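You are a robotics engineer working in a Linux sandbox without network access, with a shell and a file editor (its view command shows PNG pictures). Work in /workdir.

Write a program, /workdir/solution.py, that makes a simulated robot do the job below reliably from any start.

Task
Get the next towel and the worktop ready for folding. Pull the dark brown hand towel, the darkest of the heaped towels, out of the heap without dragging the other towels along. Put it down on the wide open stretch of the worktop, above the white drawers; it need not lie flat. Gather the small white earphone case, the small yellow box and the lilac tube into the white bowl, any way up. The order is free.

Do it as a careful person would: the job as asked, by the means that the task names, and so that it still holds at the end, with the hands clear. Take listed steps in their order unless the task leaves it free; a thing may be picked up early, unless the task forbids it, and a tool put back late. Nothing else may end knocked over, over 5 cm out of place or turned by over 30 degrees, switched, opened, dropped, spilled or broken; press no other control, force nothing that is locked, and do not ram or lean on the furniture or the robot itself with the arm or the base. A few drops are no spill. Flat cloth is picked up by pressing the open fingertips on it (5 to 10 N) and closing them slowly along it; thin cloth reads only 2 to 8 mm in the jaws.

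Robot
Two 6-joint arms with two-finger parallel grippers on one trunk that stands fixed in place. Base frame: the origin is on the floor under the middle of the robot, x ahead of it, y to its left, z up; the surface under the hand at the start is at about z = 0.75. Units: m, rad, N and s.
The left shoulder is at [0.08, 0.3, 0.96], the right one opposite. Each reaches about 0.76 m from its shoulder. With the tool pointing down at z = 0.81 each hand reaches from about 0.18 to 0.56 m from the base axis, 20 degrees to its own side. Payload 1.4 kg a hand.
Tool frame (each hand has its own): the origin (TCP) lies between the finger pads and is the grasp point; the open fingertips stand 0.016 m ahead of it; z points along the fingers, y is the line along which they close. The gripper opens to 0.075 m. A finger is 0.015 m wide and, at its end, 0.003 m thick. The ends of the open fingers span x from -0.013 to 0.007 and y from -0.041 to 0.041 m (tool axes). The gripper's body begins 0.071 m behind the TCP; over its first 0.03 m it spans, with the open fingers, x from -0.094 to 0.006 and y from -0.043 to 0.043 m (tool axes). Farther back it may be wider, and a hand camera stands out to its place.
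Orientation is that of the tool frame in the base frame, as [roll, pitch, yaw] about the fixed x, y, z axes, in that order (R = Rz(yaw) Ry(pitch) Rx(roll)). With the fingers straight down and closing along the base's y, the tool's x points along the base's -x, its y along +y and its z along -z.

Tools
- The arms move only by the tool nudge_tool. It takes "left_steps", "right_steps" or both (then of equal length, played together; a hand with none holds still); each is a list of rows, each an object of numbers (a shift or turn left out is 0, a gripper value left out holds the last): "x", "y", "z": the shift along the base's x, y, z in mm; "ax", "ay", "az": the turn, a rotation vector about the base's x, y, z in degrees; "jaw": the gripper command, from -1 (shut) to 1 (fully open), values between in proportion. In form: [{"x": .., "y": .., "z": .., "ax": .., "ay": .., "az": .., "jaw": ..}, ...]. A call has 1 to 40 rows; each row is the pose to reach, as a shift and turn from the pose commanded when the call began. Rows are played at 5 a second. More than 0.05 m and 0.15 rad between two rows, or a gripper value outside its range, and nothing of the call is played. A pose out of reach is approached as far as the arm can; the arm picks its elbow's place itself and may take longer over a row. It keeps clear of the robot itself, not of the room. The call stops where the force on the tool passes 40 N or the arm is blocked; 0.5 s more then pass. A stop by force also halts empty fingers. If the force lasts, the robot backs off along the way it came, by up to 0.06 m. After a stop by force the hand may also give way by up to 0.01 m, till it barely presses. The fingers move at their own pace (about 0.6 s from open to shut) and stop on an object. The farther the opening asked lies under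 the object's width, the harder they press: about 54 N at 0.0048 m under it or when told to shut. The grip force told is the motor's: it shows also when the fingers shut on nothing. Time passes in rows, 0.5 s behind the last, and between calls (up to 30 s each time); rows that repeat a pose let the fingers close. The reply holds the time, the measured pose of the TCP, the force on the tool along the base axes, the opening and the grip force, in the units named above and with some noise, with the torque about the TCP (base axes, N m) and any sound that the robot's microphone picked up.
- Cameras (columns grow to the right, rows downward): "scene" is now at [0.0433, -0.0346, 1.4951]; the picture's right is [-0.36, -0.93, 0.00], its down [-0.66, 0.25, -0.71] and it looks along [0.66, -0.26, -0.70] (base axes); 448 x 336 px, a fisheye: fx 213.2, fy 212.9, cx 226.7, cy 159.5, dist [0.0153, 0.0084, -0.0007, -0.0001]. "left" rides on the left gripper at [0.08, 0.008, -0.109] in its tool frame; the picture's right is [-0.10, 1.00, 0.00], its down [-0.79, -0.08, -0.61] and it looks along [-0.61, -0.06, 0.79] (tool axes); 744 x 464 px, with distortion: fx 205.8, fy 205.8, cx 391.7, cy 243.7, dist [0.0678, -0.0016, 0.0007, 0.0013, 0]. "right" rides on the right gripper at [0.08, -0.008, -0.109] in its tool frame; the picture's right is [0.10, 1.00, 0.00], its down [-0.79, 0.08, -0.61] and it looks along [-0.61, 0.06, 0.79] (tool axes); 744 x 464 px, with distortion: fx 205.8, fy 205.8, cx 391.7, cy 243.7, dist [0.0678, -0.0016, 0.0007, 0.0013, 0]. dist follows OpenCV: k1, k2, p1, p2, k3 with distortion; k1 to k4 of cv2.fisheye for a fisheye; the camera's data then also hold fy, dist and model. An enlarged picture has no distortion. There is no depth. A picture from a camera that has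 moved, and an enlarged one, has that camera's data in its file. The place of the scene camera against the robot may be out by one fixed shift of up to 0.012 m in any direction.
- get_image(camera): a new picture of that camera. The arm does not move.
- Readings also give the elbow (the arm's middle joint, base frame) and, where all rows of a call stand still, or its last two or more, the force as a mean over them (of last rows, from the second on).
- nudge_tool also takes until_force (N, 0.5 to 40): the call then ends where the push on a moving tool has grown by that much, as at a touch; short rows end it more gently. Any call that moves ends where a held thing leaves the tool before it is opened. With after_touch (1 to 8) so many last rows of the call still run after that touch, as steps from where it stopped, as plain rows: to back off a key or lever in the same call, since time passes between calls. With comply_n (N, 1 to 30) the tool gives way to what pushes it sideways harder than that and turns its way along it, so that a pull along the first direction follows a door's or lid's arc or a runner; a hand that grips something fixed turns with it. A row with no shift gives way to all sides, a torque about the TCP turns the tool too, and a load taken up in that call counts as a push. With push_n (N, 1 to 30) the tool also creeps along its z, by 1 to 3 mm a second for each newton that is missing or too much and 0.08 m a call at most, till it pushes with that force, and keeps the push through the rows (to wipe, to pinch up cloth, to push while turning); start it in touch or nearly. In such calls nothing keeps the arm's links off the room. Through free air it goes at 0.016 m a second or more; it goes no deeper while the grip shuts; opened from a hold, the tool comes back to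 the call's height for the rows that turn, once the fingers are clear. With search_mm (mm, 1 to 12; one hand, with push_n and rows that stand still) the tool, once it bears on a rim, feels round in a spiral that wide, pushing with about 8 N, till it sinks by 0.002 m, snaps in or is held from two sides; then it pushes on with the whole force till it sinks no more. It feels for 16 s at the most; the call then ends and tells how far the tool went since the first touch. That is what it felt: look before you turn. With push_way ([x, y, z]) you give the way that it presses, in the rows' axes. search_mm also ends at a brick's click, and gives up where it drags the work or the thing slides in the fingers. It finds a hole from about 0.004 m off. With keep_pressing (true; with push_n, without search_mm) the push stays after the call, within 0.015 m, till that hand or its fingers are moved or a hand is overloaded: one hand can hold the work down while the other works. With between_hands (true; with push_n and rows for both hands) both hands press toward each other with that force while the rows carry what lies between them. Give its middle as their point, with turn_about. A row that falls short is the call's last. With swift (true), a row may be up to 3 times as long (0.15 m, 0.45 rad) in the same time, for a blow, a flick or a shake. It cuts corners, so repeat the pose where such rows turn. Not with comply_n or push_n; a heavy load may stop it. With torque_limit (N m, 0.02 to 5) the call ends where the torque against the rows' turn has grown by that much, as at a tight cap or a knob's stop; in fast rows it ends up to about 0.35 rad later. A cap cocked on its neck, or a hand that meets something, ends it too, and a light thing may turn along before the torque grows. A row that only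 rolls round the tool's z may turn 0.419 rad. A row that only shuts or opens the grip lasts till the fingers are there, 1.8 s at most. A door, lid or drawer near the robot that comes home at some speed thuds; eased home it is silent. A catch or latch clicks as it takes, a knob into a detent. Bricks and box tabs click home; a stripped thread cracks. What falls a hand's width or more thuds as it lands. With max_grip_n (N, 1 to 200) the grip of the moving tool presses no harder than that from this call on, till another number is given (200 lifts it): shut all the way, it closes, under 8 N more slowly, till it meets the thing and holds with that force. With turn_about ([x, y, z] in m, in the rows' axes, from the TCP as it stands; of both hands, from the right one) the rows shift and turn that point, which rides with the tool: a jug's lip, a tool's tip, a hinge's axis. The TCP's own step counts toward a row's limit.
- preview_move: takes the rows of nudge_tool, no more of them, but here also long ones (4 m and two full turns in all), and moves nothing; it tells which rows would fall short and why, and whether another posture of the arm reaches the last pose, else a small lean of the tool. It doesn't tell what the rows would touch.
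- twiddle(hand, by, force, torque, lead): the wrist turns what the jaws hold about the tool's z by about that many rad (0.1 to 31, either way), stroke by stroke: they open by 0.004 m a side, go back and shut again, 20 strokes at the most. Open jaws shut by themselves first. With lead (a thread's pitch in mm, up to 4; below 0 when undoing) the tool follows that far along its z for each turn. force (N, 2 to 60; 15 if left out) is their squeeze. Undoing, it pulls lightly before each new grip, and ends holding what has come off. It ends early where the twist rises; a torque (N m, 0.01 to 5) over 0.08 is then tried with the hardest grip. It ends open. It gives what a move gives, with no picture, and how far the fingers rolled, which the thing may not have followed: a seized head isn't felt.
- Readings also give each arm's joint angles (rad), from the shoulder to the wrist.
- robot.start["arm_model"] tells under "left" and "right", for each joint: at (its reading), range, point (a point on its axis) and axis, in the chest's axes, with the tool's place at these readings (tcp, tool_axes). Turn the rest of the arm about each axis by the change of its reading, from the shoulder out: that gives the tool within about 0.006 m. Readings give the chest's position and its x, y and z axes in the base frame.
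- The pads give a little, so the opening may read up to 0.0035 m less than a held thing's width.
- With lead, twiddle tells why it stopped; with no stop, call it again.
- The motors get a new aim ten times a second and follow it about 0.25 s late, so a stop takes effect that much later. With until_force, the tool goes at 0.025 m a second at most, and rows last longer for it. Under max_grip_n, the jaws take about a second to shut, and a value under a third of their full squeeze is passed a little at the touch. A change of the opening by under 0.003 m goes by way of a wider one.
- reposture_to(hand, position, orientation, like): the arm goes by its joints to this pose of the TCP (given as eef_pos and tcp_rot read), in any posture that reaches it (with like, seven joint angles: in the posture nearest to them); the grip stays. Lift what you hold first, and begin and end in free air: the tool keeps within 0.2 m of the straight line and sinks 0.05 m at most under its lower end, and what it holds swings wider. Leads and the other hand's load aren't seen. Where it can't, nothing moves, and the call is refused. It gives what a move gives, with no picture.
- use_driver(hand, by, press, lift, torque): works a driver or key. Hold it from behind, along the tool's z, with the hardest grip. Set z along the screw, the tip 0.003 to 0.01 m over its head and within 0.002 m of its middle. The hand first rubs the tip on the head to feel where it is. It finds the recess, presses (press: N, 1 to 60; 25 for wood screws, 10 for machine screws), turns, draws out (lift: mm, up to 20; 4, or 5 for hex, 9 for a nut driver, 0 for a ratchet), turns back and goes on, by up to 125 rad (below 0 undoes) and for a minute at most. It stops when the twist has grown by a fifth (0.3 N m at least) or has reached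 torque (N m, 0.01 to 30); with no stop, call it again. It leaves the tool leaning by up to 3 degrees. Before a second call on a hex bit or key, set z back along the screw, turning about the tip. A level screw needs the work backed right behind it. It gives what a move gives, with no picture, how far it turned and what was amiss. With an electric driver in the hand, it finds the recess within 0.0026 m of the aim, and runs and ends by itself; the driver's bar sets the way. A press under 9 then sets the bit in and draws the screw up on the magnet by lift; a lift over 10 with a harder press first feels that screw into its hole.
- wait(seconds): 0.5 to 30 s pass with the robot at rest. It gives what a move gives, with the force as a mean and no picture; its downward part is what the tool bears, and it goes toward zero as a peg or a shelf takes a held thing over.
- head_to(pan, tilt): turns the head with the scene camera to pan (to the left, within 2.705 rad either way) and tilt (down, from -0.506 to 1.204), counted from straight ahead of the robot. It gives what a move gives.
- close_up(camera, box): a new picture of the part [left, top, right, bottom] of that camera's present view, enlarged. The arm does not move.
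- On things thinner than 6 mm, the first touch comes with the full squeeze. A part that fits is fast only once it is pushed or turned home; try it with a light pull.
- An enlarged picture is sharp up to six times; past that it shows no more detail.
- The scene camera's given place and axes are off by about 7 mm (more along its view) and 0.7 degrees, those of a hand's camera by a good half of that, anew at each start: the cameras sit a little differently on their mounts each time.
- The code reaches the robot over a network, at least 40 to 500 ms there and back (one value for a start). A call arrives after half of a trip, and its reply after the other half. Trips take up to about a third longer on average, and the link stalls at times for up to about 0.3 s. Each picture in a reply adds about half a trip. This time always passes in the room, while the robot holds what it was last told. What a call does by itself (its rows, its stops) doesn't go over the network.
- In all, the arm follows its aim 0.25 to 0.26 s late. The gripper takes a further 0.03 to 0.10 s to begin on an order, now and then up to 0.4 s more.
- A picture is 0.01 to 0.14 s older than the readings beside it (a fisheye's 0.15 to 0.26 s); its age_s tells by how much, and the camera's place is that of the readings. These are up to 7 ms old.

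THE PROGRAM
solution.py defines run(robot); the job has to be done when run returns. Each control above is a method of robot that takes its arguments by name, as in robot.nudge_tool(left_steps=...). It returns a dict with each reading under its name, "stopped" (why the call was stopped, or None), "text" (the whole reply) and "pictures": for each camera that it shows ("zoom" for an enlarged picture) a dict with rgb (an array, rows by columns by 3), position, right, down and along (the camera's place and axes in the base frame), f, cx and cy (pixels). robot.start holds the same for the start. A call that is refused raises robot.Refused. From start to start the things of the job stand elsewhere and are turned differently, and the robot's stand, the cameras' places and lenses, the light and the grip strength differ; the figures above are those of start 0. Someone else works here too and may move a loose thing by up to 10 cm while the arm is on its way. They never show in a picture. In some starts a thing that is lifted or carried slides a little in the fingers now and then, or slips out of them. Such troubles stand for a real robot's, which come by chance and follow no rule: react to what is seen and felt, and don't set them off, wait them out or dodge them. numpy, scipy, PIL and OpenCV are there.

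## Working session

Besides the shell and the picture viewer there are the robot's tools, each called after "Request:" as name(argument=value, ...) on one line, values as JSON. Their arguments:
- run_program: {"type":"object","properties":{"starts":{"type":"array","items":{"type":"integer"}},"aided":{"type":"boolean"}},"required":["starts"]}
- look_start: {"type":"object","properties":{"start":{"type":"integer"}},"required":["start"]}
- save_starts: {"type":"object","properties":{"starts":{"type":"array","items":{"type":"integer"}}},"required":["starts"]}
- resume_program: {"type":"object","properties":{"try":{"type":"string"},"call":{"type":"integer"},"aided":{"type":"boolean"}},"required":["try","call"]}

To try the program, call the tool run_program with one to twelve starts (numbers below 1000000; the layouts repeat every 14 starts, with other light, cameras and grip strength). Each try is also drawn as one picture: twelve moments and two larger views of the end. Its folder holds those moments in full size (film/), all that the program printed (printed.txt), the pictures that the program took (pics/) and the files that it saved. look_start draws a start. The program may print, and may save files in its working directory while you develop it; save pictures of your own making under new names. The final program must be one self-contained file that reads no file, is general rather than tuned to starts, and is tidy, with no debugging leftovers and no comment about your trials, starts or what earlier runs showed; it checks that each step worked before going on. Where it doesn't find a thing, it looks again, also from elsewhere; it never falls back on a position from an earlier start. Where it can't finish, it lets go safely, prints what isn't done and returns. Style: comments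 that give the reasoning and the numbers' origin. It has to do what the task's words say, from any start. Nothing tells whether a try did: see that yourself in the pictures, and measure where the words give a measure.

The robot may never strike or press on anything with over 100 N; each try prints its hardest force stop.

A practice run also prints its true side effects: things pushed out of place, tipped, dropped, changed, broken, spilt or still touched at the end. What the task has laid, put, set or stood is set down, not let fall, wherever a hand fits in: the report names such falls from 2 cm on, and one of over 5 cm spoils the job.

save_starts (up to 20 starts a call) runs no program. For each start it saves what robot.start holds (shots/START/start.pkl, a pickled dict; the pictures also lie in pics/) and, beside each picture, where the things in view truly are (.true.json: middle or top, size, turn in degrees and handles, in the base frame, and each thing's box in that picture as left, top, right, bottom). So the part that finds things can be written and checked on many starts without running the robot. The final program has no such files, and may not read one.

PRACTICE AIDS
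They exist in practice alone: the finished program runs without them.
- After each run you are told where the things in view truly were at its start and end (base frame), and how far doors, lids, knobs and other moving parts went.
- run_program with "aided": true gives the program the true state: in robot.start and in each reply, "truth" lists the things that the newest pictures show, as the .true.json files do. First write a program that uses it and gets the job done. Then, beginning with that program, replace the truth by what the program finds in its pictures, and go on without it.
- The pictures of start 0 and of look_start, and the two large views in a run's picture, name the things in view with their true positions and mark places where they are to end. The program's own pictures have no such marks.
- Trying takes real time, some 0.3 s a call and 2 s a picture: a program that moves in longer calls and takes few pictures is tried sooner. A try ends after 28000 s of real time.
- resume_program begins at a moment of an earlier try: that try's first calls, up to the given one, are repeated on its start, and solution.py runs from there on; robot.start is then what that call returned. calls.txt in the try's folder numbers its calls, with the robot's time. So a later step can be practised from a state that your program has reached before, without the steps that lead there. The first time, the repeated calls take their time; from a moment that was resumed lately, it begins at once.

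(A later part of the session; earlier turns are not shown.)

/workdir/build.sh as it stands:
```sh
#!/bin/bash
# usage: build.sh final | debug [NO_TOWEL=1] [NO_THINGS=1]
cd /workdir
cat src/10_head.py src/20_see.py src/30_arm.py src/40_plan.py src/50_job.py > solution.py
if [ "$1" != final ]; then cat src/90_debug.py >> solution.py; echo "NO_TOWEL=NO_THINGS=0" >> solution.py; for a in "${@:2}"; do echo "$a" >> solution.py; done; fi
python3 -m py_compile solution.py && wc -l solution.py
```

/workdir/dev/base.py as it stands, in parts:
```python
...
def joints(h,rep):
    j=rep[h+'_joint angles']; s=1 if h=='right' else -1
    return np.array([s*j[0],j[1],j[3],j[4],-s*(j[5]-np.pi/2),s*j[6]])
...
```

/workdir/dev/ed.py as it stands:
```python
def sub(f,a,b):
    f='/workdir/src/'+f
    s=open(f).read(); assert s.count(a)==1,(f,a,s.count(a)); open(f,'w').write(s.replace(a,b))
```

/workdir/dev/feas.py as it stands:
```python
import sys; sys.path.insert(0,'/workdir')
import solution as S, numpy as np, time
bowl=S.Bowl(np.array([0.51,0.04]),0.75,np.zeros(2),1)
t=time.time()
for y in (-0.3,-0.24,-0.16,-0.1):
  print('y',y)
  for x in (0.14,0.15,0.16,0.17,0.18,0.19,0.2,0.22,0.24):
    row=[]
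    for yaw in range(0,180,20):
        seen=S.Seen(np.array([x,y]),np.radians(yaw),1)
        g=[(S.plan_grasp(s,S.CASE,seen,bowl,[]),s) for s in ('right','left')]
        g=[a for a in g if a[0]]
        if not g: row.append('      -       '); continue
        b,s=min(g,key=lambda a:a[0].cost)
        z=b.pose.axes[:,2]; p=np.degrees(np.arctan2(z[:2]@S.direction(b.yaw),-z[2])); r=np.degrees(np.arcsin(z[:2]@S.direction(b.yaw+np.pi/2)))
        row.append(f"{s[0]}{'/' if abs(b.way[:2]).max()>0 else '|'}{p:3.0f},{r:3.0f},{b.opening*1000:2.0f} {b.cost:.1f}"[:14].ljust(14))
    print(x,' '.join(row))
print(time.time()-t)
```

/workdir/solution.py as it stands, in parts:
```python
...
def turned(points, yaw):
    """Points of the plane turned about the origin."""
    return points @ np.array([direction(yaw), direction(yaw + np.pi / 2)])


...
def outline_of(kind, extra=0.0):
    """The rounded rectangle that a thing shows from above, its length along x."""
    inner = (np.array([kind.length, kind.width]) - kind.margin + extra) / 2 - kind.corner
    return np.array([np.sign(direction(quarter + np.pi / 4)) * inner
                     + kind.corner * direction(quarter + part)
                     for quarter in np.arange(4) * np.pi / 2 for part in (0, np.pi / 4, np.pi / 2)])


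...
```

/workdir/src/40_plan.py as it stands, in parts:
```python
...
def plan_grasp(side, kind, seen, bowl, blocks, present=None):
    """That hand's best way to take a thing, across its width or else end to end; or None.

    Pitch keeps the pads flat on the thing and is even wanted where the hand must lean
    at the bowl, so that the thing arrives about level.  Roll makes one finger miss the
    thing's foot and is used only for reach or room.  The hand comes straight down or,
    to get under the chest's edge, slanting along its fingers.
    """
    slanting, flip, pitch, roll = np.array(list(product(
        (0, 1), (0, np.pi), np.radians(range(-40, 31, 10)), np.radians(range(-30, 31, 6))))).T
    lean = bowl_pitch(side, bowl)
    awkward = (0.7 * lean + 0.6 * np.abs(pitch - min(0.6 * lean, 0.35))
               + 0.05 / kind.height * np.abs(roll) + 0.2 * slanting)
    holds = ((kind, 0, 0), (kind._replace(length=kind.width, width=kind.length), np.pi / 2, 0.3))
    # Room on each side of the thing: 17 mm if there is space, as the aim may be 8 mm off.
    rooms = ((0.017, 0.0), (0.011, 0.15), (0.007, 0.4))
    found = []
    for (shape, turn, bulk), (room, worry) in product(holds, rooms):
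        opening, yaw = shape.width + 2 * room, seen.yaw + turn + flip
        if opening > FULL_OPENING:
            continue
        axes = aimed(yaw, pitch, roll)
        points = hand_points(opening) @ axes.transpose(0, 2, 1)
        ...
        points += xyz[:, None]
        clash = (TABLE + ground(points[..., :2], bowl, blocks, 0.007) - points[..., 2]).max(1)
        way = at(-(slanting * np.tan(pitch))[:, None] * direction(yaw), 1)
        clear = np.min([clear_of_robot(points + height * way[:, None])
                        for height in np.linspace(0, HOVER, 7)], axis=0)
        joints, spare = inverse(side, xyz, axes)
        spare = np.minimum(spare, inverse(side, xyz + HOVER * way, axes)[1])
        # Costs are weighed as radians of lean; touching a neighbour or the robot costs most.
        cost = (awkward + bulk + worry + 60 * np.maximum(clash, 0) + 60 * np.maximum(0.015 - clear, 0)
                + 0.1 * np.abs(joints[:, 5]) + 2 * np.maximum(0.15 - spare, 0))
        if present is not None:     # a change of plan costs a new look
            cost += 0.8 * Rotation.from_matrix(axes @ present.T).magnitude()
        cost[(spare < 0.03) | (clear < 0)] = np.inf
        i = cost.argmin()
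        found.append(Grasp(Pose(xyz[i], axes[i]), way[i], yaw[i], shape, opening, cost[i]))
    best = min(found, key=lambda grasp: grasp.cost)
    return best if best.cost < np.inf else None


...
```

```bash
cd /workdir/dev && python3 - <<'E'
from ed import sub
sub('40_plan.py','''    """That hand's best way to take a thing, across its width or else end to end; or None.
''','''    """That hand's best way to take a thing: across its width, end to end or askew; or None.
''')
sub('40_plan.py','''    holds = ((kind, 0, 0), (kind._replace(length=kind.width, width=kind.length), np.pi / 2, 0.3))
''','''    # Right at the chest only a hand in line with x fits, however the thing is turned.
    span = np.ptp(turned(outline_of(kind), seen.yaw), axis=0)
    holds = ((kind, 0, 0), (kind._replace(length=kind.width, width=kind.length), np.pi / 2, 0.3),
             (kind._replace(length=span[0], width=span[1]), -seen.yaw, 1.2))
''')
sub('40_plan.py','''        cost = (awkward + bulk + worry + 60 * np.maximum(clash, 0) + 60 * np.maximum(0.015 - clear, 0)
                + 0.1 * np.abs(joints[:, 5]) + 2 * np.maximum(0.15 - spare, 0))
''','''        cost = (awkward + bulk + worry + 60 * (np.maximum(clash, 0) + np.maximum(0.015 - clear, 0))
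                + 0.1 * np.abs(joints[:, 5]) + 2 * np.maximum(0.15 - spare, 0))
''')
E
cd .. && ./build.sh final && awk 'length>100' solution.py && python3 dev/feas.py
```

```text
1266 solution.py
y -0.3
0.14       -              -              -              -              -              -              -              -              -       
0.15       -              -              -              -              -              -              -              -              -       
0.16 r/-30, -0,65 1 r/-30, -0,73 2 r/-30, -0,70 3 r/-30, -0,74 3 r/-30, -0,74 3 r/-30, -0,74 3 r/-30, -0,74 3 r/-30, -0,70 3 r/-30, -0,73 2
0.17 r/-30, -0,65 1 r/-40, -0,65 2 r/-30, -0,70 2 r/-30, -0,74 2 r/-30, -0,74 2 r/-30, -0,74 2 r/-30, -0,74 2 r/-30, -0,70 2 r/-40, -0,65 2
0.18 r/-30, -0,65 1 r/-30, -0,65 1 r/-30, -0,70 2 r/-30, -0,74 2 r/-30, -0,74 1 r/-30, -0,74 1 r/-30, -0,74 2 r/-30, -0,70 2 r/-30, -0,65 1
0.19 r|-30, -0,65 0 r/-30, -0,65 1 r/-30,  0,65 1 r/-30, -0,74 2 r/-30, -0,74 1 r/-30, -0,74 1 r/-30, -0,74 2 r/-30, -0,65 1 r/-30, -0,65 1
0.2 r|-20, -0,65 0 r/-30, -0,65 0 r|-10,  6,53 1 r|-30, -0,53 1 r|-30, -0,74 1 r|-30, -0,74 1 r|-30, -0,53 1 r|-10, -6,53 1 r/-30, -0,65 0
0.22 r|-20, -0,65 0 r|-20, -0,65 0 r|-10,  0,65 0 r|-30, -0,65 0 r|  0, 12,65 0 r|  0,-12,65 0 r|-30, -0,65 0 r|-10, -0,65 0 r|-20, -0,65 0
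0.24 r|-10, -0,65 0 r|-10,  0,65 0 r|-10,  0,65 0 r|-10, -0,65 0 r|  0,  0,65 0 r|  0,  0,65 0 r|-10, -0,65 0 r|-10, -0,65 0 r|-10, -0,65 0
y -0.24
0.14       -              -              -              -              -              -              -              -              -       
0.15       -              -              -              -              -              -              -              -              -       
0.16 r/-30, -0,65 1 r/-30, -0,73 2 r/-30, -0,70 3 r/-30, -0,74 3 r/-30, -0,74 3 r/-30, -0,74 3 r/-30, -0,74 3 r/-30, -0,70 3 r/-30, -0,73 2
0.17 r/-30, -0,65 1 r/-30, -0,45 2 r/-30, -0,70 2 r/-30, -0,74 2 r/-30, -0,74 2 r/-30, -0,74 2 r/-30, -0,74 2 r/-30, -0,70 2 r/-40, -0,65 2
0.18 r/-30, -0,65 1 r/-20, -0,65 1 l/-40,  0,45 2 r/-30, -0,74 2 r/-30, -0,74 1 r/-30, -0,74 1 r/-30, -0,74 2 r/-40, -0,45 2 r/-20, -0,65 1
0.19 r|-30, -0,65 0 r/-20, -0,65 1 r/-30,  0,65 1 r/-20, -0,74 2 r/-30, -0,74 1 r/-30, -0,74 1 r/-20, -0,74 2 r/-30, -0,65 1 r/-20, -0,65 1
0.2 r|-20, -0,65 0 r|-20, -0,65 0 r|-20,  0,53 1 r|-10, -0,74 1 r|-20, -0,74 1 r|-20, -0,74 1 r/-20, -0,74 1 r|-10, -6,53 1 r|-10, -0,65 0
0.22 r|-20, -0,65 0 r|-10,  0,65 0 r|-20,  0,65 0 r|-30, -0,65 0 r|  0, 12,65 0 r|  0,-12,65 0 r|-30, -0,65 0 r|-10, -0,65 0 r|-10, -0,65 0
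0.24 r|-10, -0,65 0 r|-10,  0,65 0 r|-10,  0,65 0 r|-10, -0,65 0 r|  0,  0,65 0 r|  0,  0,65 0 r|-10, -0,65 0 r|-10, -0,65 0 r|-10, -0,65 0
y -0.16
0.14       -              -              -              -              -              -              -              -              -       
0.15       -              -              -              -              -              -              -              -              -       
0.16 r/-30, -0,65 1 r/-30, -0,73 2 r/-30, -0,70 3 r/-30, -0,74 3 r/-30, -0,74 3 r/-30, -0,74 3 r/-30, -0,74 3 r/-30, -0,70 3 r/-30, -0,73 2
0.17 r/-30, -0,65 1 r/-30, -0,45 2 r/-30, -0,70 2 r/-30, -0,74 2 r/-30, -0,74 2 r/-30, -0,74 2 r/-30, -0,74 2 r/-30, -0,70 2 r/-40, -0,65 1
0.18 r/-10, -0,65 0 l/-20, -0,65 1 l/-40,  0,45 2 r/-10, -0,74 2 r/-30, -0,74 1 r/-30, -0,74 1 r/-10, -0,74 2 r/-10, -0,70 2 r/-20, -0,65 1
0.19 r|-10, -0,65 0 l|-10,  0,65 1 r|-10,  6,53 1 r|-10, -0,74 1 r/-10, -0,74 1 r/-10, -0,74 1 r|-10, -0,74 1 r/-40, -0,53 1 r/-20, -0,65 1
0.2 r|-10, -0,65 0 l|-10,  0,65 0 r|-10,  6,53 1 r|-10, -0,74 1 r|-10, -0,74 1 r|-10, -0,74 1 l|-10, -0,74 1 r|-10, -6,53 1 r|-10, -0,65 0
0.22 r|-10, -0,65 0 r|-10,  0,65 0 r|-10,  0,65 0 r|-10,  6,65 0 r|  0, 12,65 0 l| 20,-12,53 0 r|-30, -0,65 0 r|-10, -0,65 0 r|-10, -0,65 0
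0.24 r|-10, -0,65 0 r|-10,  0,65 0 r|-10,  0,65 0 r|-10, -0,65 0 r|  0,  0,65 0 l| 10, -0,65 0 r|-10, -0,65 0 r|-10, -0,65 0 r|-10, -0,65 0
y -0.1
0.14       -              -              -              -              -              -              -              -              -       
0.15       -              -              -              -              -              -              -              -              -       
0.16 r/-30, -0,65 1 r/-30, -0,73 3 r/-30, -0,70 3 r/-30, -0,74 3 r/-30, -0,74 3 r/-30, -0,74 3 r/-30, -0,74 3 r/-30, -0,70 3 r/-30, -0,73 3
0.17 l/-10, -0,65 1 l/-30, -0,45 2 l/-10, -0,70 2 l/-10, -0,74 2 r/-30, -0,74 2 r/-30, -0,74 2 l/-10, -0,74 2 l/-10, -0,70 2 r/-40, -0,65 1
0.18 l/-10, -0,65 0 l/-20, -0,65 1 l/-10, -0,70 2 l/-10, -0,74 2 l/-10, -0,74 1 l/-20, -0,74 1 l/-10, -0,74 2 l/-10, -0,70 2 r/-20, -0,65 1
0.19 l|-10, -0,65 0 l/-20, -0,65 1 r|-10,  6,53 1 l|-10, -0,74 1 l|-10, -0,74 1 l/-10, -0,74 1 l|-10, -0,74 1 l|-10, -6,53 1 l|-10, -0,65 1
0.2 l|-10, -0,65 0 l|-10,  0,65 0 r|-10,  6,53 1 l|-10, -6,74 1 l|-10, -0,74 0 l|-10, -0,74 0 l| -0,-18,53 1 l|-10,-12,53 1 l|-10, -0,65 0
0.22 l|-10, -0,65 0 l|-10,  0,65 0 l|-10,  0,65 0 r|-10,  6,65 0 r|  0, 12,65 0 l| 10,-12,53 0 r|-30, -0,65 0 r|-10, -0,65 0 r|-10, -0,65 0
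0.24 l|-10, -0,65 0 l|-10,  0,65 0 l|-10,  0,65 0 r|-10, -0,65 0 r|  0,  0,65 0 l|  0,  0,65 0 l|  0,-12,65 0 r|-10, -0,65 0 r|-10, -0,65 0
24.290343761444092
```

```bash
cd /workdir && ./build.sh debug NO_TOWEL=1 PLACE=1 "PLACE_X=(0.16,0.185)"
```

```text
1362 solution.py
```

Request:
run_program(starts=[108,114,117,118,120,121], aided=true)

```text
start 108: the program ran to its end; ended at 428 s after 310 calls; force stops 0; side effects: none; picture: runs/025_start108/film.png
truly, at the start (base frame, m): dark brown hand towel middle [0.309, -0.806, 0.763], its own corners [[0.274, -0.958, 0.753], [0.143, -0.686, 0.754], [0.143, -0.756, 0.754], [0.241, -0.961, 0.759]], 27% lying open; folding top top [0.573, -0.346, 0.75], turned -135.0 degrees; white earphone case middle [0.267, -0.209, 0.763], turned -158.0 degrees; white bowl middle [0.547, -0.043, 0.781], turned 47.0 degrees; yellow plaster box middle [0.391, -0.151, 0.763], turned 38.0 degrees; lilac hand cream tube middle [0.457, -0.22, 0.758], turned 23.0 degrees; top white drawer unit drawer middle [0.353, -0.31, 0.639], slid to 0.0 (shut 0.0, open 0.475); slate grey hand towel middle [0.172, -0.77, 0.816], its own corners [[0.312, -0.848, 0.837], [0.051, -0.611, 0.735], [-0.019, -0.74, 0.819], [0.194, -0.993, 0.753]], 26% lying open
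truly, at the end (base frame, m): dark brown hand towel middle [0.309, -0.806, 0.763], its own corners [[0.274, -0.958, 0.753], [0.143, -0.686, 0.754], [0.143, -0.756, 0.754], [0.241, -0.961, 0.759]], 27% lying open; folding top top [0.573, -0.346, 0.75], turned -135.0 degrees; white bowl middle [0.547, -0.043, 0.781], turned 47.0 degrees; yellow plaster box middle [0.552, -0.055, 0.772], turned 91.0 degrees; lilac hand cream tube middle [0.542, -0.054, 0.792], turned 101.0 degrees; slate grey hand towel middle [0.172, -0.77, 0.816], its own corners [[0.312, -0.848, 0.837], [0.051, -0.611, 0.735], [-0.019, -0.74, 0.819], [0.194, -0.993, 0.753]], 26% lying open; black brush case middle [-0.178, -0.684, 0.788], turned -135.0 degrees; dark mauve bath towel middle [0.141, -0.84, 0.792], its own corners [[0.357, -0.88, 0.778], [-0.071, -0.828, 0.753], [-0.057, -0.733, 0.808], [0.364, -0.775, 0.849]], 11% lying open; clear box lid middle [-0.237, -0.736, 0.833], turned to -0.0 degrees (shut 0.0, open 100.0); grey make-up box middle [-0.223, -0.73, 0.786], turned -135.0 degrees; mauve grey bath towel middle [0.117, -0.922, 0.827], its own corners [[0.372, -0.911, 0.808], [-0.093, -0.777, 0.81], [-0.115, -0.859, 0.808], [0.361, -0.877, 0.881]], 13% lying open; clear storage box middle [-0.235, -0.738, 0.79], turned -135.0 degrees; face towel carton middle [-0.276, -0.787, 0.789], turned -135.0 degrees
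truly, parts that move: top white drawer unit drawer slides from 0 (shut) to 475 (open) mm: 0 at the start, 0 to 0 on the way, 0 at the end; clear box lid turns from 0 (shut) to 100 (open) degrees: -0 at the start, -0 to -0 on the way, -0 at the end; second white drawer unit drawer slides from 0 (shut) to 475 (open) mm: -0 at the start, -0 to -0 on the way, -0 at the end; third white drawer unit drawer slides from 0 (shut) to 475 (open) mm: 0 at the start, 0 to 0 on the way, 0 at the end; trolley castor turns from 0 (shut) to 360 (open) degrees: 0 at the start, 0 to 0 on the way, 0 at the end; trolley wheel turns from 0 (shut) to 360 (open) degrees: 0 at the start, 0 to 0 on the way, 0 at the end; right white cupboard door turns from 0 (shut) to 108 (open) degrees: 0 at the start, 0 to 0 on the way, 0 at the end
placed [0.174, -0.287, 0.763]
white earphone case: it is not in the fingers
white earphone case: the white earphone case is not to be seen
white earphone case: the white earphone case is not to be seen
white earphone case: the white earphone case is not to be seen
white earphone case: the white earphone case is not to be seen
Not done: the white earphone case is not in the bowl; the brown towel is not on the open worktop

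start 114: the program crashed; ended at 35 s after 32 calls; force stops 0; side effects: none; picture: runs/025_start114/film.png
truly, at the start (base frame, m): dark brown hand towel middle [0.274, -0.77, 0.763], its own corners [[0.238, -0.922, 0.753], [0.108, -0.651, 0.754], [0.108, -0.721, 0.754], [0.205, -0.925, 0.759]], 27% lying open; folding top top [0.537, -0.311, 0.75], turned -135.0 degrees; white earphone case middle [0.234, -0.282, 0.763], turned -80.0 degrees; white bowl middle [0.485, 0.067, 0.781], turned 85.0 degrees; yellow plaster box middle [0.353, -0.076, 0.763], turned 140.0 degrees; lilac hand cream tube middle [0.457, -0.178, 0.758], turned 129.0 degrees; top white drawer unit drawer middle [0.318, -0.275, 0.639], slid to 0.0 (shut 0.0, open 0.475)
truly, at the end (base frame, m): dark brown hand towel middle [0.274, -0.77, 0.763], its own corners [[0.238, -0.922, 0.753], [0.108, -0.651, 0.754], [0.108, -0.721, 0.754], [0.205, -0.925, 0.759]], 27% lying open; folding top top [0.537, -0.311, 0.75], turned -135.0 degrees; white earphone case middle [0.301, -0.428, 0.763], turned 57.0 degrees; white bowl middle [0.485, 0.067, 0.781], turned 85.0 degrees; yellow plaster box middle [0.353, -0.076, 0.763], turned 140.0 degrees; lilac hand cream tube middle [0.457, -0.178, 0.758], turned 129.0 degrees; top white drawer unit drawer middle [0.318, -0.275, 0.639], slid to 0.0 (shut 0.0, open 0.475); second white drawer unit drawer middle [0.318, -0.275, 0.509], slid to -0.0 (shut 0.0, open 0.475); slate grey hand towel middle [0.136, -0.734, 0.816], its own corners [[0.277, -0.812, 0.837], [0.016, -0.576, 0.735], [-0.055, -0.704, 0.819], [0.158, -0.957, 0.753]], 26% lying open
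truly, parts that move: top white drawer unit drawer slides from 0 (shut) to 475 (open) mm: 0 at the start, 0 to 0 on the way, 0 at the end; clear box lid turns from 0 (shut) to 100 (open) degrees: -0 at the start, -0 to -0 on the way, -0 at the end; second white drawer unit drawer slides from 0 (shut) to 475 (open) mm: -0 at the start, -0 to -0 on the way, -0 at the end; third white drawer unit drawer slides from 0 (shut) to 475 (open) mm: 0 at the start, 0 to 0 on the way, 0 at the end
Traceback (most recent call last):
  File "solution.py", line 1325, in run
    _run(_Spy(robot))
    ~~~~^^^^^^^^^^^^^
  File "solution.py", line 1357, in _run
    if PLACE: _place(robot)
              ~~~~~~^^^^^^^
  File "solution.py", line 1340, in _place
    arm.line(raised(arm.aim, 0.1))
    ~~~~~~~~^^^^^^^^^^^^^^^^^^^^^^
  File "solution.py", line 614, in line
    self.play(poses)
    ~~~~~~~~~^^^^^^^
  File "solution.py", line 599, in play
    self.nudge([self.row_to(pose) for pose in part])
    ~~~~~~~~~~^^^^^^^^^^^^^^^^^^^^^^^^^^^^^^^^^^^^^^
  File "solution.py", line 576, in nudge
    self.give_up(self.readings["stopped"])
    ~~~~~~~~~~~~^^^^^^^^^^^^^^^^^^^^^^^^^^
  File "solution.py", line 568, in give_up
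    raise Trouble(reason)
<run_path>.Trouble: stopped in row 4 (right hand): the held thing left the tool; the commanded pose is now the measured one

start 117: the program ran to its end; ended at 421 s after 314 calls; force stops 0; side effects: none; picture: runs/025_start117/film.png
truly, at the start (base frame, m): dark brown hand towel middle [0.274, -0.77, 0.763], its own corners [[0.238, -0.922, 0.753], [0.108, -0.651, 0.754], [0.108, -0.721, 0.754], [0.205, -0.925, 0.759]], 27% lying open; folding top top [0.537, -0.311, 0.75], turned -135.0 degrees; white earphone case middle [0.248, -0.134, 0.763], turned 66.0 degrees; white bowl middle [0.494, 0.084, 0.781], turned -142.0 degrees; yellow plaster box middle [0.334, -0.095, 0.763], turned 169.0 degrees; lilac hand cream tube middle [0.408, -0.261, 0.758], turned -147.0 degrees; top white drawer unit drawer middle [0.318, -0.275, 0.639], slid to 0.0 (shut 0.0, open 0.475)
truly, at the end (base frame, m): dark brown hand towel middle [0.274, -0.77, 0.763], its own corners [[0.238, -0.922, 0.753], [0.108, -0.651, 0.754], [0.108, -0.721, 0.754], [0.205, -0.925, 0.759]], 27% lying open; folding top top [0.537, -0.311, 0.75], turned -135.0 degrees; white earphone case middle [0.173, -0.327, 0.763], turned -2.0 degrees; white bowl middle [0.494, 0.084, 0.781], turned -142.0 degrees; yellow plaster box middle [0.502, 0.069, 0.773], turned -70.0 degrees; lilac hand cream tube middle [0.479, 0.063, 0.791], turned -74.0 degrees; slate grey hand towel middle [0.136, -0.734, 0.816], its own corners [[0.277, -0.812, 0.837], [0.016, -0.576, 0.735], [-0.055, -0.704, 0.819], [0.158, -0.957, 0.753]], 26% lying open; dark mauve bath towel middle [0.106, -0.804, 0.792], its own corners [[0.322, -0.845, 0.778], [-0.107, -0.792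, 0.753], [-0.092, -0.698, 0.808], [0.329, -0.74, 0.849]], 11% lying open; black brush case middle [-0.213, -0.649, 0.788], turned -135.0 degrees; mauve grey bath towel middle [0.081, -0.887, 0.827], its own corners [[0.337, -0.876, 0.808], [-0.129, -0.742, 0.81], [-0.151, -0.824, 0.808], [0.326, -0.841, 0.881]], 13% lying open; clear box lid middle [-0.272, -0.701, 0.833], turned to -0.0 degrees (shut 0.0, open 100.0); grey make-up box middle [-0.259, -0.694, 0.786], turned -135.0 degrees; clear storage box middle [-0.271, -0.702, 0.79], turned -135.0 degrees
truly, parts that move: top white drawer unit drawer slides from 0 (shut) to 475 (open) mm: 0 at the start, 0 to 0 on the way, 0 at the end; clear box lid turns from 0 (shut) to 100 (open) degrees: -0 at the start, -0 to -0 on the way, -0 at the end; second white drawer unit drawer slides from 0 (shut) to 475 (open) mm: -0 at the start, -0 to -0 on the way, -0 at the end; third white drawer unit drawer slides from 0 (shut) to 475 (open) mm: 0 at the start, 0 to 0 on the way, 0 at the end; trolley wheel turns from 0 (shut) to 360 (open) degrees: 0 at the start, 0 to 0 on the way, 0 at the end; trolley castor turns from 0 (shut) to 360 (open) degrees: 0 at the start, 0 to 0 on the way, 0 at the end; right white cupboard door turns from 0 (shut) to 108 (open) degrees: 0 at the start, 0 to 0 on the way, 0 at the end
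placed [0.173, -0.327, 0.763]
white earphone case: the white earphone case is not to be seen
white earphone case: the white earphone case is not to be seen
white earphone case: the white earphone case is not to be seen
white earphone case: the white earphone case is not to be seen
white earphone case: the white earphone case is not under the hand
Not done: the white earphone case is not in the bowl; the brown towel is not on the open worktop

start 118: the program ran to its end; ended at 262 s after 160 calls; force stops 0; side effects: none; picture: runs/025_start118/film.png
truly, at the start (base frame, m): dark brown hand towel middle [0.274, -0.77, 0.763], its own corners [[0.238, -0.922, 0.753], [0.107, -0.651, 0.754], [0.108, -0.721, 0.754], [0.205, -0.925, 0.759]], 27% lying open; folding top top [0.537, -0.311, 0.75], turned -135.0 degrees; white earphone case middle [0.268, -0.255, 0.763], turned 116.0 degrees; white bowl middle [0.473, 0.094, 0.781], turned 142.0 degrees; yellow plaster box middle [0.351, -0.108, 0.763], turned 174.0 degrees; lilac hand cream tube middle [0.373, -0.229, 0.758], turned 76.0 degrees; top white drawer unit drawer middle [0.318, -0.275, 0.639], slid to 0.0 (shut 0.0, open 0.475); slate grey hand towel middle [0.136, -0.734, 0.816], its own corners [[0.277, -0.812, 0.837], [0.016, -0.576, 0.735], [-0.055, -0.704, 0.819], [0.158, -0.957, 0.753]], 26% lying open
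truly, at the end (base frame, m): dark brown hand towel middle [0.274, -0.77, 0.763], its own corners [[0.238, -0.922, 0.753], [0.107, -0.651, 0.754], [0.108, -0.721, 0.754], [0.205, -0.925, 0.759]], 27% lying open; folding top top [0.537, -0.311, 0.75], turned -135.0 degrees; white earphone case middle [0.467, 0.084, 0.772], turned -71.0 degrees; white bowl middle [0.473, 0.094, 0.781], turned 142.0 degrees; yellow plaster box middle [0.452, 0.125, 0.779], turned -53.0 degrees; lilac hand cream tube middle [0.472, 0.085, 0.796], turned 117.0 degrees; slate grey hand towel middle [0.136, -0.734, 0.816], its own corners [[0.277, -0.812, 0.837], [0.016, -0.576, 0.735], [-0.055, -0.704, 0.819], [0.158, -0.957, 0.753]], 26% lying open; dark mauve bath towel middle [0.105, -0.804, 0.792], its own corners [[0.322, -0.845, 0.778], [-0.107, -0.792, 0.753], [-0.092, -0.698, 0.808], [0.329, -0.74, 0.849]], 11% lying open; black brush case middle [-0.214, -0.649, 0.788], turned -135.0 degrees; mauve grey bath towel middle [0.081, -0.887, 0.827], its own corners [[0.337, -0.876, 0.808], [-0.129, -0.742, 0.81], [-0.151, -0.824, 0.808], [0.325, -0.841, 0.881]], 13% lying open; clear box lid middle [-0.272, -0.701, 0.833], turned to -0.0 degrees (shut 0.0, open 100.0); grey make-up box middle [-0.259, -0.694, 0.786], turned -135.0 degrees; clear storage box middle [-0.271, -0.702, 0.79], turned -135.0 degrees; face towel carton middle [-0.312, -0.752, 0.789], turned -135.0 degrees; black lipstick middle [-0.007, -1.006, 0.825], turned -35.0 degrees
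truly, parts that move: top white drawer unit drawer slides from 0 (shut) to 475 (open) mm: 0 at the start, 0 to 0 on the way, 0 at the end; clear box lid turns from 0 (shut) to 100 (open) degrees: -0 at the start, -0 to -0 on the way, -0 at the end; second white drawer unit drawer slides from 0 (shut) to 475 (open) mm: -0 at the start, -0 to -0 on the way, -0 at the end; third white drawer unit drawer slides from 0 (shut) to 475 (open) mm: 0 at the start, 0 to 0 on the way, 0 at the end; trolley castor turns from 0 (shut) to 360 (open) degrees: 0 at the start, 0 to 0 on the way, 0 at the end; trolley wheel turns from 0 (shut) to 360 (open) degrees: 0 at the start, 0 to 0 on the way, 0 at the end; right white cupboard door turns from 0 (shut) to 108 (open) degrees: 0 at the start, 0 to 0 on the way, 0 at the end
placed [0.188, -0.284, 0.763]
Not done: the brown towel is not on the open worktop

start 120: the program ran to its end; ended at 193 s after 151 calls; force stops 0; side effects: none; picture: runs/025_start120/film.png
truly, at the start (base frame, m): dark brown hand towel middle [0.309, -0.735, 0.763], its own corners [[0.274, -0.887, 0.753], [0.143, -0.615, 0.754], [0.143, -0.685, 0.754], [0.241, -0.89, 0.759]], 27% lying open; folding top top [0.573, -0.276, 0.75], turned -135.0 degrees; white earphone case middle [0.3, -0.171, 0.763], turned 60.0 degrees; white bowl middle [0.481, 0.03, 0.781], turned 47.0 degrees; yellow plaster box middle [0.374, -0.064, 0.763], turned -139.0 degrees; lilac hand cream tube middle [0.391, -0.184, 0.758], turned -147.0 degrees; top white drawer unit drawer middle [0.353, -0.24, 0.639], slid to 0.0 (shut 0.0, open 0.475); slate grey hand towel middle [0.172, -0.699, 0.816], its own corners [[0.312, -0.777, 0.837], [0.051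, -0.541, 0.735], [-0.019, -0.669, 0.819], [0.194, -0.922, 0.753]], 26% lying open
truly, at the end (base frame, m): dark brown hand towel middle [0.309, -0.735, 0.763], its own corners [[0.274, -0.887, 0.753], [0.143, -0.615, 0.754], [0.143, -0.685, 0.754], [0.241, -0.89, 0.759]], 27% lying open; folding top top [0.573, -0.276, 0.75], turned -135.0 degrees; white earphone case middle [0.478, 0.015, 0.77], turned 9.0 degrees; white bowl middle [0.481, 0.03, 0.781], turned 47.0 degrees; yellow plaster box middle [0.467, 0.047, 0.774], turned -78.0 degrees; lilac hand cream tube middle [0.467, 0.004, 0.792], turned -52.0 degrees; slate grey hand towel middle [0.172, -0.699, 0.816], its own corners [[0.312, -0.777, 0.837], [0.051, -0.541, 0.735], [-0.019, -0.669, 0.819], [0.194, -0.922, 0.753]], 26% lying open; dark mauve bath towel middle [0.141, -0.769, 0.792], its own corners [[0.357, -0.809, 0.778], [-0.071, -0.757, 0.753], [-0.057, -0.663, 0.808], [0.364, -0.705, 0.849]], 11% lying open; black brush case middle [-0.178, -0.614, 0.788], turned -135.0 degrees; mauve grey bath towel middle [0.117, -0.852, 0.827], its own corners [[0.372, -0.84, 0.808], [-0.093, -0.706, 0.81], [-0.115, -0.788, 0.808], [0.361, -0.806, 0.881]], 13% lying open; clear box lid middle [-0.237, -0.666, 0.833], turned to -0.0 degrees (shut 0.0, open 100.0); grey make-up box middle [-0.223, -0.659, 0.786], turned -135.0 degrees; clear storage box middle [-0.235, -0.667, 0.79], turned -135.0 degrees; face towel carton middle [-0.276, -0.716, 0.789], turned -135.0 degrees; black lipstick middle [0.028, -0.97, 0.825], turned -35.0 degrees; black hair clip middle [-0.187, -0.873, 0.758], turned -151.0 degrees
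truly, parts that move: top white drawer unit drawer slides from 0 (shut) to 475 (open) mm: 0 at the start, 0 to 0 on the way, 0 at the end; clear box lid turns from 0 (shut) to 100 (open) degrees: -0 at the start, -0 to -0 on the way, -0 at the end; second white drawer unit drawer slides from 0 (shut) to 475 (open) mm: -0 at the start, -0 to -0 on the way, -0 at the end; third white drawer unit drawer slides from 0 (shut) to 475 (open) mm: 0 at the start, 0 to 0 on the way, 0 at the end; trolley castor turns from 0 (shut) to 360 (open) degrees: 0 at the start, 0 to 0 on the way, 0 at the end; trolley wheel turns from 0 (shut) to 360 (open) degrees: 0 at the start, 0 to 0 on the way, 0 at the end; right white cupboard door turns from 0 (shut) to 108 (open) degrees: 0 at the start, 0 to 0 on the way, 0 at the end
placed [0.175, -0.269, 0.763]
Not done: the brown towel is not on the open worktop

start 121: the program crashed; ended at 48 s after 33 calls; force stops 1, the hardest at 40 N; side effects: none; picture: runs/025_start121/film.png
truly, at the start (base frame, m): dark brown hand towel middle [0.309, -0.735, 0.763], its own corners [[0.274, -0.887, 0.753], [0.143, -0.615, 0.754], [0.143, -0.685, 0.754], [0.241, -0.89, 0.759]], 27% lying open; folding top top [0.573, -0.276, 0.75], turned -135.0 degrees; white earphone case middle [0.249, -0.222, 0.763], turned -42.0 degrees; white bowl middle [0.511, 0.038, 0.781], turned -175.0 degrees; yellow plaster box middle [0.361, -0.047, 0.763], turned -117.0 degrees; lilac hand cream tube middle [0.306, -0.156, 0.758], turned 167.0 degrees; top white drawer unit drawer middle [0.353, -0.24, 0.639], slid to 0.0 (shut 0.0, open 0.475); slate grey hand towel middle [0.172, -0.699, 0.816], its own corners [[0.312,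 -0.777, 0.837], [0.051, -0.541, 0.735], [-0.019, -0.669, 0.819], [0.194, -0.922, 0.753]], 26% lying open
truly, at the end (base frame, m): dark brown hand towel middle [0.309, -0.735, 0.763], its own corners [[0.274, -0.887, 0.753], [0.143, -0.615, 0.754], [0.143, -0.685, 0.754], [0.241, -0.89, 0.759]], 27% lying open; folding top top [0.573, -0.276, 0.75], turned -135.0 degrees; white earphone case middle [0.23, -0.265, 0.763], turned -93.0 degrees; white bowl middle [0.511, 0.038, 0.781], turned -175.0 degrees; yellow plaster box middle [0.361, -0.047, 0.763], turned -117.0 degrees; lilac hand cream tube middle [0.306, -0.156, 0.758], turned 167.0 degrees; top white drawer unit drawer middle [0.353, -0.24, 0.639], slid to 0.0 (shut 0.0, open 0.475); second white drawer unit drawer middle [0.353, -0.24, 0.509], slid to -0.0 (shut 0.0, open 0.475); third white drawer unit drawer middle [0.353, -0.24, 0.379], slid to 0.0 (shut 0.0, open 0.475); slate grey hand towel middle [0.172, -0.699, 0.816], its own corners [[0.312, -0.777, 0.837], [0.051, -0.541, 0.735], [-0.019, -0.669, 0.819], [0.194, -0.922, 0.753]], 26% lying open
truly, parts that move: top white drawer unit drawer slides from 0 (shut) to 475 (open) mm: 0 at the start, 0 to 0 on the way, 0 at the end; clear box lid turns from 0 (shut) to 100 (open) degrees: -0 at the start, -0 to -0 on the way, -0 at the end; second white drawer unit drawer slides from 0 (shut) to 475 (open) mm: -0 at the start, -0 to -0 on the way, -0 at the end; third white drawer unit drawer slides from 0 (shut) to 475 (open) mm: 0 at the start, 0 to 0 on the way, 0 at the end
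Traceback (most recent call last):
  File "solution.py", line 1325, in run
    _run(_Spy(robot))
    ~~~~^^^^^^^^^^^^^
  File "solution.py", line 1357, in _run
    if PLACE: _place(robot)
              ~~~~~~^^^^^^^
  File "solution.py", line 1350, in _place
    arm.line(raised(push, 0.06), push, Pose(at((x + 0.03, push.xyz[1]), 0.772), push.axes), step=0.008)
    ~~~~~~~~^^^^^^^^^^^^^^^^^^^^^^^^^^^^^^^^^^^^^^^^^^^^^^^^^^^^^^^^^^^^^^^^^^^^^^^^^^^^^^^^^^^^^^^^^^^
  File "solution.py", line 614, in line
    self.play(poses)
    ~~~~~~~~~^^^^^^^
  File "solution.py", line 599, in play
    self.nudge([self.row_to(pose) for pose in part])
    ~~~~~~~~~~^^^^^^^^^^^^^^^^^^^^^^^^^^^^^^^^^^^^^^
  File "solution.py", line 576, in nudge
    self.give_up(self.readings["stopped"])
    ~~~~~~~~~~~~^^^^^^^^^^^^^^^^^^^^^^^^^^
  File "solution.py", line 568, in give_up
    raise Trouble(reason)
<run_path>.Trouble: stopped in row 17 (right hand): the force on the tool passed its limit at 40 N (the readings are from after the stop); the commanded pose is now the measured one
```

```bash
cd /workdir && cat > dev/lg.sh <<'E'
#!/bin/bash
# compact log view: lg.sh RUNDIR FROM_PATTERN NLINES
awk -v p="$2" 'f||index($0,p){f=1;print}' runs/$1/log.txt | sed -E 's/\(\[ ?-?[0-9. -]+\], 0\.7[0-9]+, \[[^]]*\], 0\.[0-9]+\) (\[|->)/BOWL \1/g; s/\[\((box|case|tube)[^P]*\)\] (None|arr)/BLK/; s/ r +[0-9]+\]/]/' | grep -v "towel\|head_to\|close_up\|get_image" | head -${3:-60} | cut -c1-210
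E
chmod +x dev/lg.sh; dev/lg.sh 025_start108 PLACED 62
```

```text
[  51.0] PLACED ====================================== [0.174, -0.287, 0.763]
[  52.1] #42 right 1 rows at [ 0.036 -0.601  1.022] w 0.0196 g 0.0 F [0.3, -3.6, 0.6]  
[  53.1] #44 left 1 rows at [0.236 0.448 1.02 ] w 0.075 g 0.1 F [2.4, 1.2, 1.1]  
[  54.2] find_bowl pic [0.35 0.  ] 0.500 -> ([ 0.556 -0.035], 0.750, [-0. -0.], 0.937)
[  54.2] find_thing pic case [0.35 0.  ] 0.500 BOWL -> None
[  54.2] find_thing pic box [0.35 0.  ] 0.500 BOWL -> ([ 0.399 -0.145], 2.199, 0.942)
[  54.2] find_thing pic tube [0.35 0.  ] 0.500 BOWL -> ([ 0.464 -0.211], 1.937, 0.933)
[  59.6] find_thing pic case [0.35 0.  ] 0.500 BOWL -> None
[  62.9] find_thing pic case [0.35 0.  ] 0.500 BOWL -> None
[  65.5] #51 right 1 rows at [ 0.035 -0.601  1.025] w 0.075 g 0.0 F [-0.4, -3.6, 1.7]  
[  70.2] #53 right 20 rows at [ 0.576 -0.223  0.966] w 0.075 g 0.2 F [-11.4, -0.7, -3.5]  
[  72.0] #55 right 5 rows at [ 0.551 -0.037  0.946] w 0.075 g 0.2 F [-11.7, -6.7, -3.5]  
[  72.0] find_thing pic case [ 0.556 -0.035] 0.220 BOWL -> None
[  72.0] find_thing pic case [ 0.556 -0.035] 0.070 BOWL -> None
[  74.3] #57 right 1 rows at [ 0.55  -0.036  0.946] w 0.075 g 0.2 F [-6.0, -3.0, -2.1]  
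[  77.5] #59 right 12 rows at [ 0.256 -0.25   0.939] w 0.075 g 0.1 F [2.4, 2.3, 3.2]  
[  77.5] find_thing pic case [ 0.22 -0.25] 0.220 BOWL -> ([ 0.179 -0.29 ], 1.047, 0.900)
[  77.5] search  case -> None
[  77.5] plan_grasp right case ([ 0.179 -0.29 ], 1.047, 0.900) BOWL BLK -> (P([ 0.179 -0.29   0.77 ] lean 30 hd -0), [0.577 0.    1.   ], 0.000, case, 0.074, 2.377)
[  77.5] plan_grasp left case ([ 0.179 -0.29 ], 1.047, 0.900) BOWL BLK -> None
[  77.5] plan_grasp right case ([ 0.179 -0.29 ], 1.047, 0.900) BOWL BLK -> (P([ 0.179 -0.29   0.77 ] lean 30 hd -0), [0.577 0.    1.   ], 0.000, case, 0.074, 2.377)
[  79.4] #61 right 1 rows at [ 0.256 -0.25   0.939] w 0.075 g 0.0 F [1.6, 2.1, 0.7]  
[  83.4] #63 right 16 rows at [ 0.244 -0.289  0.898] w 0.075 g 0.0 F [-4.6, 0.5, 0.3]  
[  83.4] find_thing pic case [ 0.179 -0.29 ] 0.130 BOWL -> ([ 0.169 -0.288], 1.047, 0.871)
[  83.4] plan_grasp right case ([ 0.169 -0.288], 1.047, 0.871) BOWL BLK -> (P([ 0.169 -0.288  0.77 ] lean 30 hd -0), [0.577 0.    1.   ], 0.000, case, 0.074, 2.652)
[  85.9] #66 right 6 rows at [ 0.202 -0.289  0.829] w 0.075 g 0.0 F [1.1, -1.7, 1.6]  
[  85.9] find_thing pic case [ 0.169 -0.288] 0.040 -> ([ 0.171 -0.286], 1.047, 0.895)
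[  85.9] plan_grasp right case ([ 0.171 -0.286], 1.047, 0.895) BOWL BLK -> (P([ 0.171 -0.286  0.77 ] lean 30 hd -0), [0.577 0.    1.   ], 0.000, case, 0.074, 2.532)
[  88.8] #69 right 9 rows at [ 0.172 -0.288  0.772] w 0.075 g 0.0 F [0.2, -2.0, 2.2]  
[  88.8]       TRUTH white earphone case [0.08, -0.316, 0.763] yaw -129.0 tilt 0
[  88.8] find_thing pic case [ 0.171 -0.286] 0.040 -> None
[  88.8] straddle  right case -> ((P([ 0.171 -0.286  0.77 ] lean 30 hd -0), [0.577 0.    1.   ], 0.000, case, 0.074, 2.532), -0.001)
[  94.0] #71 right 3 rows at [ 0.17  -0.287  0.77 ] w 0.0 g 9.9 F [0.2, 0.3, 0.6]  
[  94.0] #72 PREVIEW right hand would fall short: row 1 (row 1: the arm would meet the robot's body; short by 0.105 m and 0.0 rad; another posture of the arm reaches the last pose)
[  94.0] #73 PREVIEW right hand would fall short: row 1 (row 1: the arm would meet the robot's body; short by 0.099 m and 0.0 rad; another posture of the arm reaches the last pose)
[  96.2] #76 right 5 rows at [ 0.24  -0.286  0.888] w 0.0 g 9.6 F [-0.3, 0.2, -2.6]  
[ 100.0] #78 right 15 rows at [ 0.036 -0.599  1.016] w 0.0 g 9.5 F [0.8, 3.8, -3.1]  
[ 101.5] find_bowl pic [0.35 0.  ] 0.500 -> ([ 0.556 -0.035], 0.750, [-0.002 -0.001], 0.940)
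[ 101.5] find_thing pic case [0.35 0.  ] 0.500 BOWL -> None
[ 101.5] find_thing pic box [0.35 0.  ] 0.500 BOWL -> ([ 0.399 -0.145], 2.199, 0.939)
[ 101.5] find_thing pic tube [0.35 0.  ] 0.500 BOWL -> ([ 0.464 -0.212], 1.937, 0.926)
[ 106.9] find_thing pic case [0.35 0.  ] 0.500 BOWL -> None
[ 110.2] find_thing pic case [0.35 0.  ] 0.500 BOWL -> None
[ 113.1] #85 right 1 rows at [ 0.035 -0.599  1.017] w 0.0747 g 0.0 F [1.0, -1.4, -0.3]  
[ 117.9] #87 right 20 rows at [ 0.269 -0.383  0.958] w 0.0747 g 0.0 F [3.2, -1.0, 2.4]  
[ 120.0] #89 right 7 rows at [ 0.261 -0.289  0.93 ] w 0.0747 g 0.1 F [1.9, -0.3, 1.2]  
[ 120.0] find_thing pic case [ 0.17  -0.287] 0.130 BOWL -> None
[ 121.4] #91 right 1 rows at [ 0.26  -0.288  0.93 ] w 0.0747 g 0.2 F [2.3, -0.1, 1.0]  
[ 124.3] #93 right 11 rows at [ 0.556 -0.038  0.932] w 0.0747 g 0.0 F [-12.2, -7.8, -3.9]  
[ 124.3] find_thing pic case [ 0.556 -0.035] 0.220 BOWL -> None
[ 124.3] find_thing pic case [ 0.556 -0.035] 0.070 BOWL -> None
[ 126.5] #95 right 1 rows at [ 0.557 -0.038  0.933] w 0.0747 g 0.1 F [-6.3, -3.1, -1.4]  
[ 129.6] #97 right 12 rows at [ 0.262 -0.253  0.932] w 0.0747 g 0.1 F [3.4, 3.1, 2.3]  
[ 129.6] find_thing pic case [ 0.22 -0.25] 0.220 BOWL -> None
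[ 131.5] #99 right 1 rows at [ 0.262 -0.253  0.932] w 0.0747 g 0.1 F [2.4, 1.4, 1.0]  
[ 133.3] #101 right 5 rows at [ 0.258 -0.083  0.931] w 0.0747 g 0.2 F [-4.6, -5.4, -2.9]  
[ 133.3] find_thing pic case [ 0.22 -0.08] 0.220 BOWL -> None
[ 139.2] #104 right 20 rows at [ 0.295 -0.478  0.983] w 0.0747 g 0.0 F [-1.8, 1.9, -3.3]  
[ 142.7] #106 right 14 rows at [ 0.039 -0.6    1.02 ] w 0.0747 g 0.0 F [0.3, -0.9, 1.3]  
[ 143.5] #107 left 1 rows at [0.236 0.448 1.02 ] w 0.075 g 0.1 F [0.6, 0.5, 0.3]  
[ 148.2] #109 left 20 rows at [0.312 0.177 0.953] w 0.075 g 0.0 F [-1.7, 2.3, -1.5]  
[ 150.2] #111 left 6 rows at [0.26  0.082 0.931] w 0.075 g 0.0 F [-1.0, 0.8, -1.2]  
```

```bash
cd /workdir && dev/lg.sh 025_start117 PLACED 400 | grep -v "box\|tube\|rows at" | head -60; ls runs/025_start117/pics | head -40 | tr '\n' ' '; cat dev/mont.py
```

```text
[  57.5] PLACED ====================================== [0.173, -0.327, 0.763]
[  60.3] find_bowl pic [0.35 0.  ] 0.500 -> ([0.504 0.082], 0.750, [ 0.001 -0.002], 0.880)
[  60.3] find_thing pic case [0.35 0.  ] 0.500 BOWL -> None
[  65.7] find_thing pic case [0.35 0.  ] 0.500 BOWL -> None
[  68.8] find_thing pic case [0.35 0.  ] 0.500 BOWL -> None
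[  74.3] find_thing pic case [0.504 0.082] 0.220 BOWL -> None
[  74.3] find_thing pic case [0.504 0.082] 0.070 BOWL -> None
[  87.3] find_thing pic case [ 0.22 -0.25] 0.220 BOWL -> None
[  90.7] find_thing pic case [ 0.22 -0.08] 0.220 BOWL -> None
[ 106.7] find_thing pic case [0.22 0.08] 0.220 BOWL -> None
[ 109.9] find_thing pic case [0.22 0.25] 0.220 BOWL -> None
[ 117.7] find_bowl pic [0.35 0.  ] 0.500 -> ([0.503 0.083], 0.750, [-0.001 -0.002], 0.896)
[ 117.7] find_thing pic case [0.35 0.  ] 0.500 BOWL -> None
[ 122.6] find_thing pic case [0.35 0.  ] 0.500 BOWL -> None
[ 125.6] find_thing pic case [0.35 0.  ] 0.500 BOWL -> None
[ 130.6] find_thing pic case [0.503 0.083] 0.220 BOWL -> None
[ 130.6] find_thing pic case [0.503 0.083] 0.070 BOWL -> None
[ 142.9] find_thing pic case [ 0.22 -0.25] 0.220 BOWL -> None
[ 146.1] find_thing pic case [ 0.22 -0.08] 0.220 BOWL -> None
[ 162.2] find_thing pic case [0.22 0.08] 0.220 BOWL -> None
[ 165.7] find_thing pic case [0.22 0.25] 0.220 BOWL -> None
[ 173.4] find_bowl pic [0.35 0.  ] 0.500 -> ([0.503 0.083], 0.750, [-0.    -0.001], 0.886)
[ 173.4] find_thing pic case [0.35 0.  ] 0.500 BOWL -> None
[ 179.4] find_thing pic case [0.35 0.  ] 0.500 BOWL -> None
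[ 182.7] find_thing pic case [0.35 0.  ] 0.500 BOWL -> None
[ 188.0] find_thing pic case [0.503 0.083] 0.220 BOWL -> None
[ 188.0] find_thing pic case [0.503 0.083] 0.070 BOWL -> None
[ 200.3] find_thing pic case [ 0.22 -0.25] 0.220 BOWL -> None
[ 203.7] find_thing pic case [ 0.22 -0.08] 0.220 BOWL -> None
[ 219.8] find_thing pic case [0.22 0.08] 0.220 BOWL -> None
[ 223.2] find_thing pic case [0.22 0.25] 0.220 BOWL -> None
[ 231.2] find_bowl pic [0.35 0.  ] 0.500 -> ([0.503 0.082], 0.751, [-0.    -0.001], 0.888)
[ 231.2] find_thing pic case [0.35 0.  ] 0.500 BOWL -> None
[ 236.9] find_thing pic case [0.35 0.  ] 0.500 BOWL -> None
[ 240.2] find_thing pic case [0.35 0.  ] 0.500 BOWL -> None
[ 245.6] find_thing pic case [0.503 0.082] 0.220 BOWL -> None
[ 245.6] find_thing pic case [0.503 0.082] 0.070 BOWL -> None
[ 257.6] find_thing pic case [ 0.22 -0.25] 0.220 BOWL -> None
[ 261.0] find_thing pic case [ 0.22 -0.08] 0.220 BOWL -> None
[ 277.2] find_thing pic case [0.22 0.08] 0.220 BOWL -> None
[ 280.6] find_thing pic case [0.22 0.25] 0.220 BOWL -> None
[ 288.6] find_bowl pic [0.35 0.  ] 0.500 -> ([0.503 0.083], 0.751, [-0.002 -0.002], 0.900)
[ 288.6] find_thing pic case [0.35 0.  ] 0.500 BOWL -> None
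[ 294.8] find_thing pic case [0.35 0.  ] 0.500 BOWL -> None
[ 298.1] find_thing pic case [0.35 0.  ] 0.500 BOWL -> None
[ 303.7] find_thing pic case [0.503 0.083] 0.220 BOWL -> None
[ 303.7] find_thing pic case [0.503 0.083] 0.070 BOWL -> None
[ 316.1] find_thing pic case [ 0.22 -0.25] 0.220 BOWL -> None
[ 319.5] find_thing pic case [ 0.22 -0.08] 0.220 BOWL -> ([ 0.184 -0.292], 0.052, 0.750)
[ 319.5] search  case -> None
[ 319.5] plan_grasp right case ([ 0.184 -0.292], 0.052, 0.750) BOWL BLK -> (P([ 0.184 -0.292  0.77 ] lean 30 hd 3), [0.577 0.03  1.   ], 0.052, case, 0.065, 0.961)
[ 319.5] plan_grasp left case ([ 0.184 -0.292], 0.052, 0.750) BOWL BLK -> (P([ 0.184 -0.284  0.784] lean 36 hd 14), [0. 0. 1.], 0.052, case, 0.065, 2.212)
[ 319.5] plan_grasp right case ([ 0.184 -0.292], 0.052, 0.750) BOWL BLK -> (P([ 0.184 -0.292  0.77 ] lean 30 hd 3), [0.577 0.03  1.   ], 0.052, case, 0.065, 0.961)
[ 326.3] find_thing pic case [ 0.184 -0.292] 0.130 BOWL -> ([ 0.178 -0.328], 0.052, 0.617)
[ 326.3] plan_grasp right case ([ 0.178 -0.328], 0.052, 0.617) BOWL BLK -> (P([ 0.178 -0.328  0.77 ] lean 30 hd 3), [0.577 0.03  1.   ], 0.052, case, 0.065, 1.251)
[ 327.6] find_thing pic case [ 0.178 -0.328] 0.130 BOWL -> None
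[ 333.3] find_bowl pic [0.35 0.  ] 0.500 -> ([0.503 0.083], 0.751, [-0.002 -0.002], 0.896)
[ 333.3] find_thing pic case [0.35 0.  ] 0.500 BOWL -> None
[ 338.3] find_thing pic case [0.35 0.  ] 0.500 BOWL -> None
[ 341.4] find_thing pic case [0.35 0.  ] 0.500 BOWL -> None
000_left.json 000_left.png 000_right.json 000_right.png 000_scene.json 000_scene.png 007_zoom.json 007_zoom.png 015_right.json 015_right.png 018_right.json 018_right.png 024_right.json 024_right.png 028_right.json 028_right.png 031_right.json 031_right.png 048_right.json 048_right.png 060_scene.json 060_scene.png 066_zoom.json 066_zoom.png 069_zoom.json 069_zoom.png 071_zoom.json 071_zoom.png 076_left.json 076_left.png 086_right.json 086_right.png 091_right.json 091_right.png 103_left.json 103_left.png 107_left.json 107_left.png 115_zoom.json 115_zoom.png import cv2,sys,numpy as np
def mont(files,out,cols,scale=1,gamma=1.0,labels=None):
    ims=[]
    for i,f in enumerate(files):
        im=cv2.imread(f) if isinstance(f,str) else f
        im=(255*(im/255.)**gamma).astype(np.uint8)
        im=cv2.resize(im,None,fx=scale,fy=scale,interpolation=cv2.INTER_CUBIC if scale>1 else cv2.INTER_AREA)
        cv2.putText(im,str(labels[i] if labels else i),(4,16),0,0.55,(0,255,255),1)
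        ims.append(im)
    H=max(i.shape[0] for i in ims);W=max(i.shape[1] for i in ims)
    ims=[np.pad(i,((0,H-i.shape[0]),(0,W-i.shape[1]),(0,0))) for i in ims]
    while len(ims)%cols: ims.append(np.zeros_like(ims[0]))
    cv2.imwrite(out,np.vstack([np.hstack(ims[i:i+cols]) for i in range(0,len(ims),cols)]))
```

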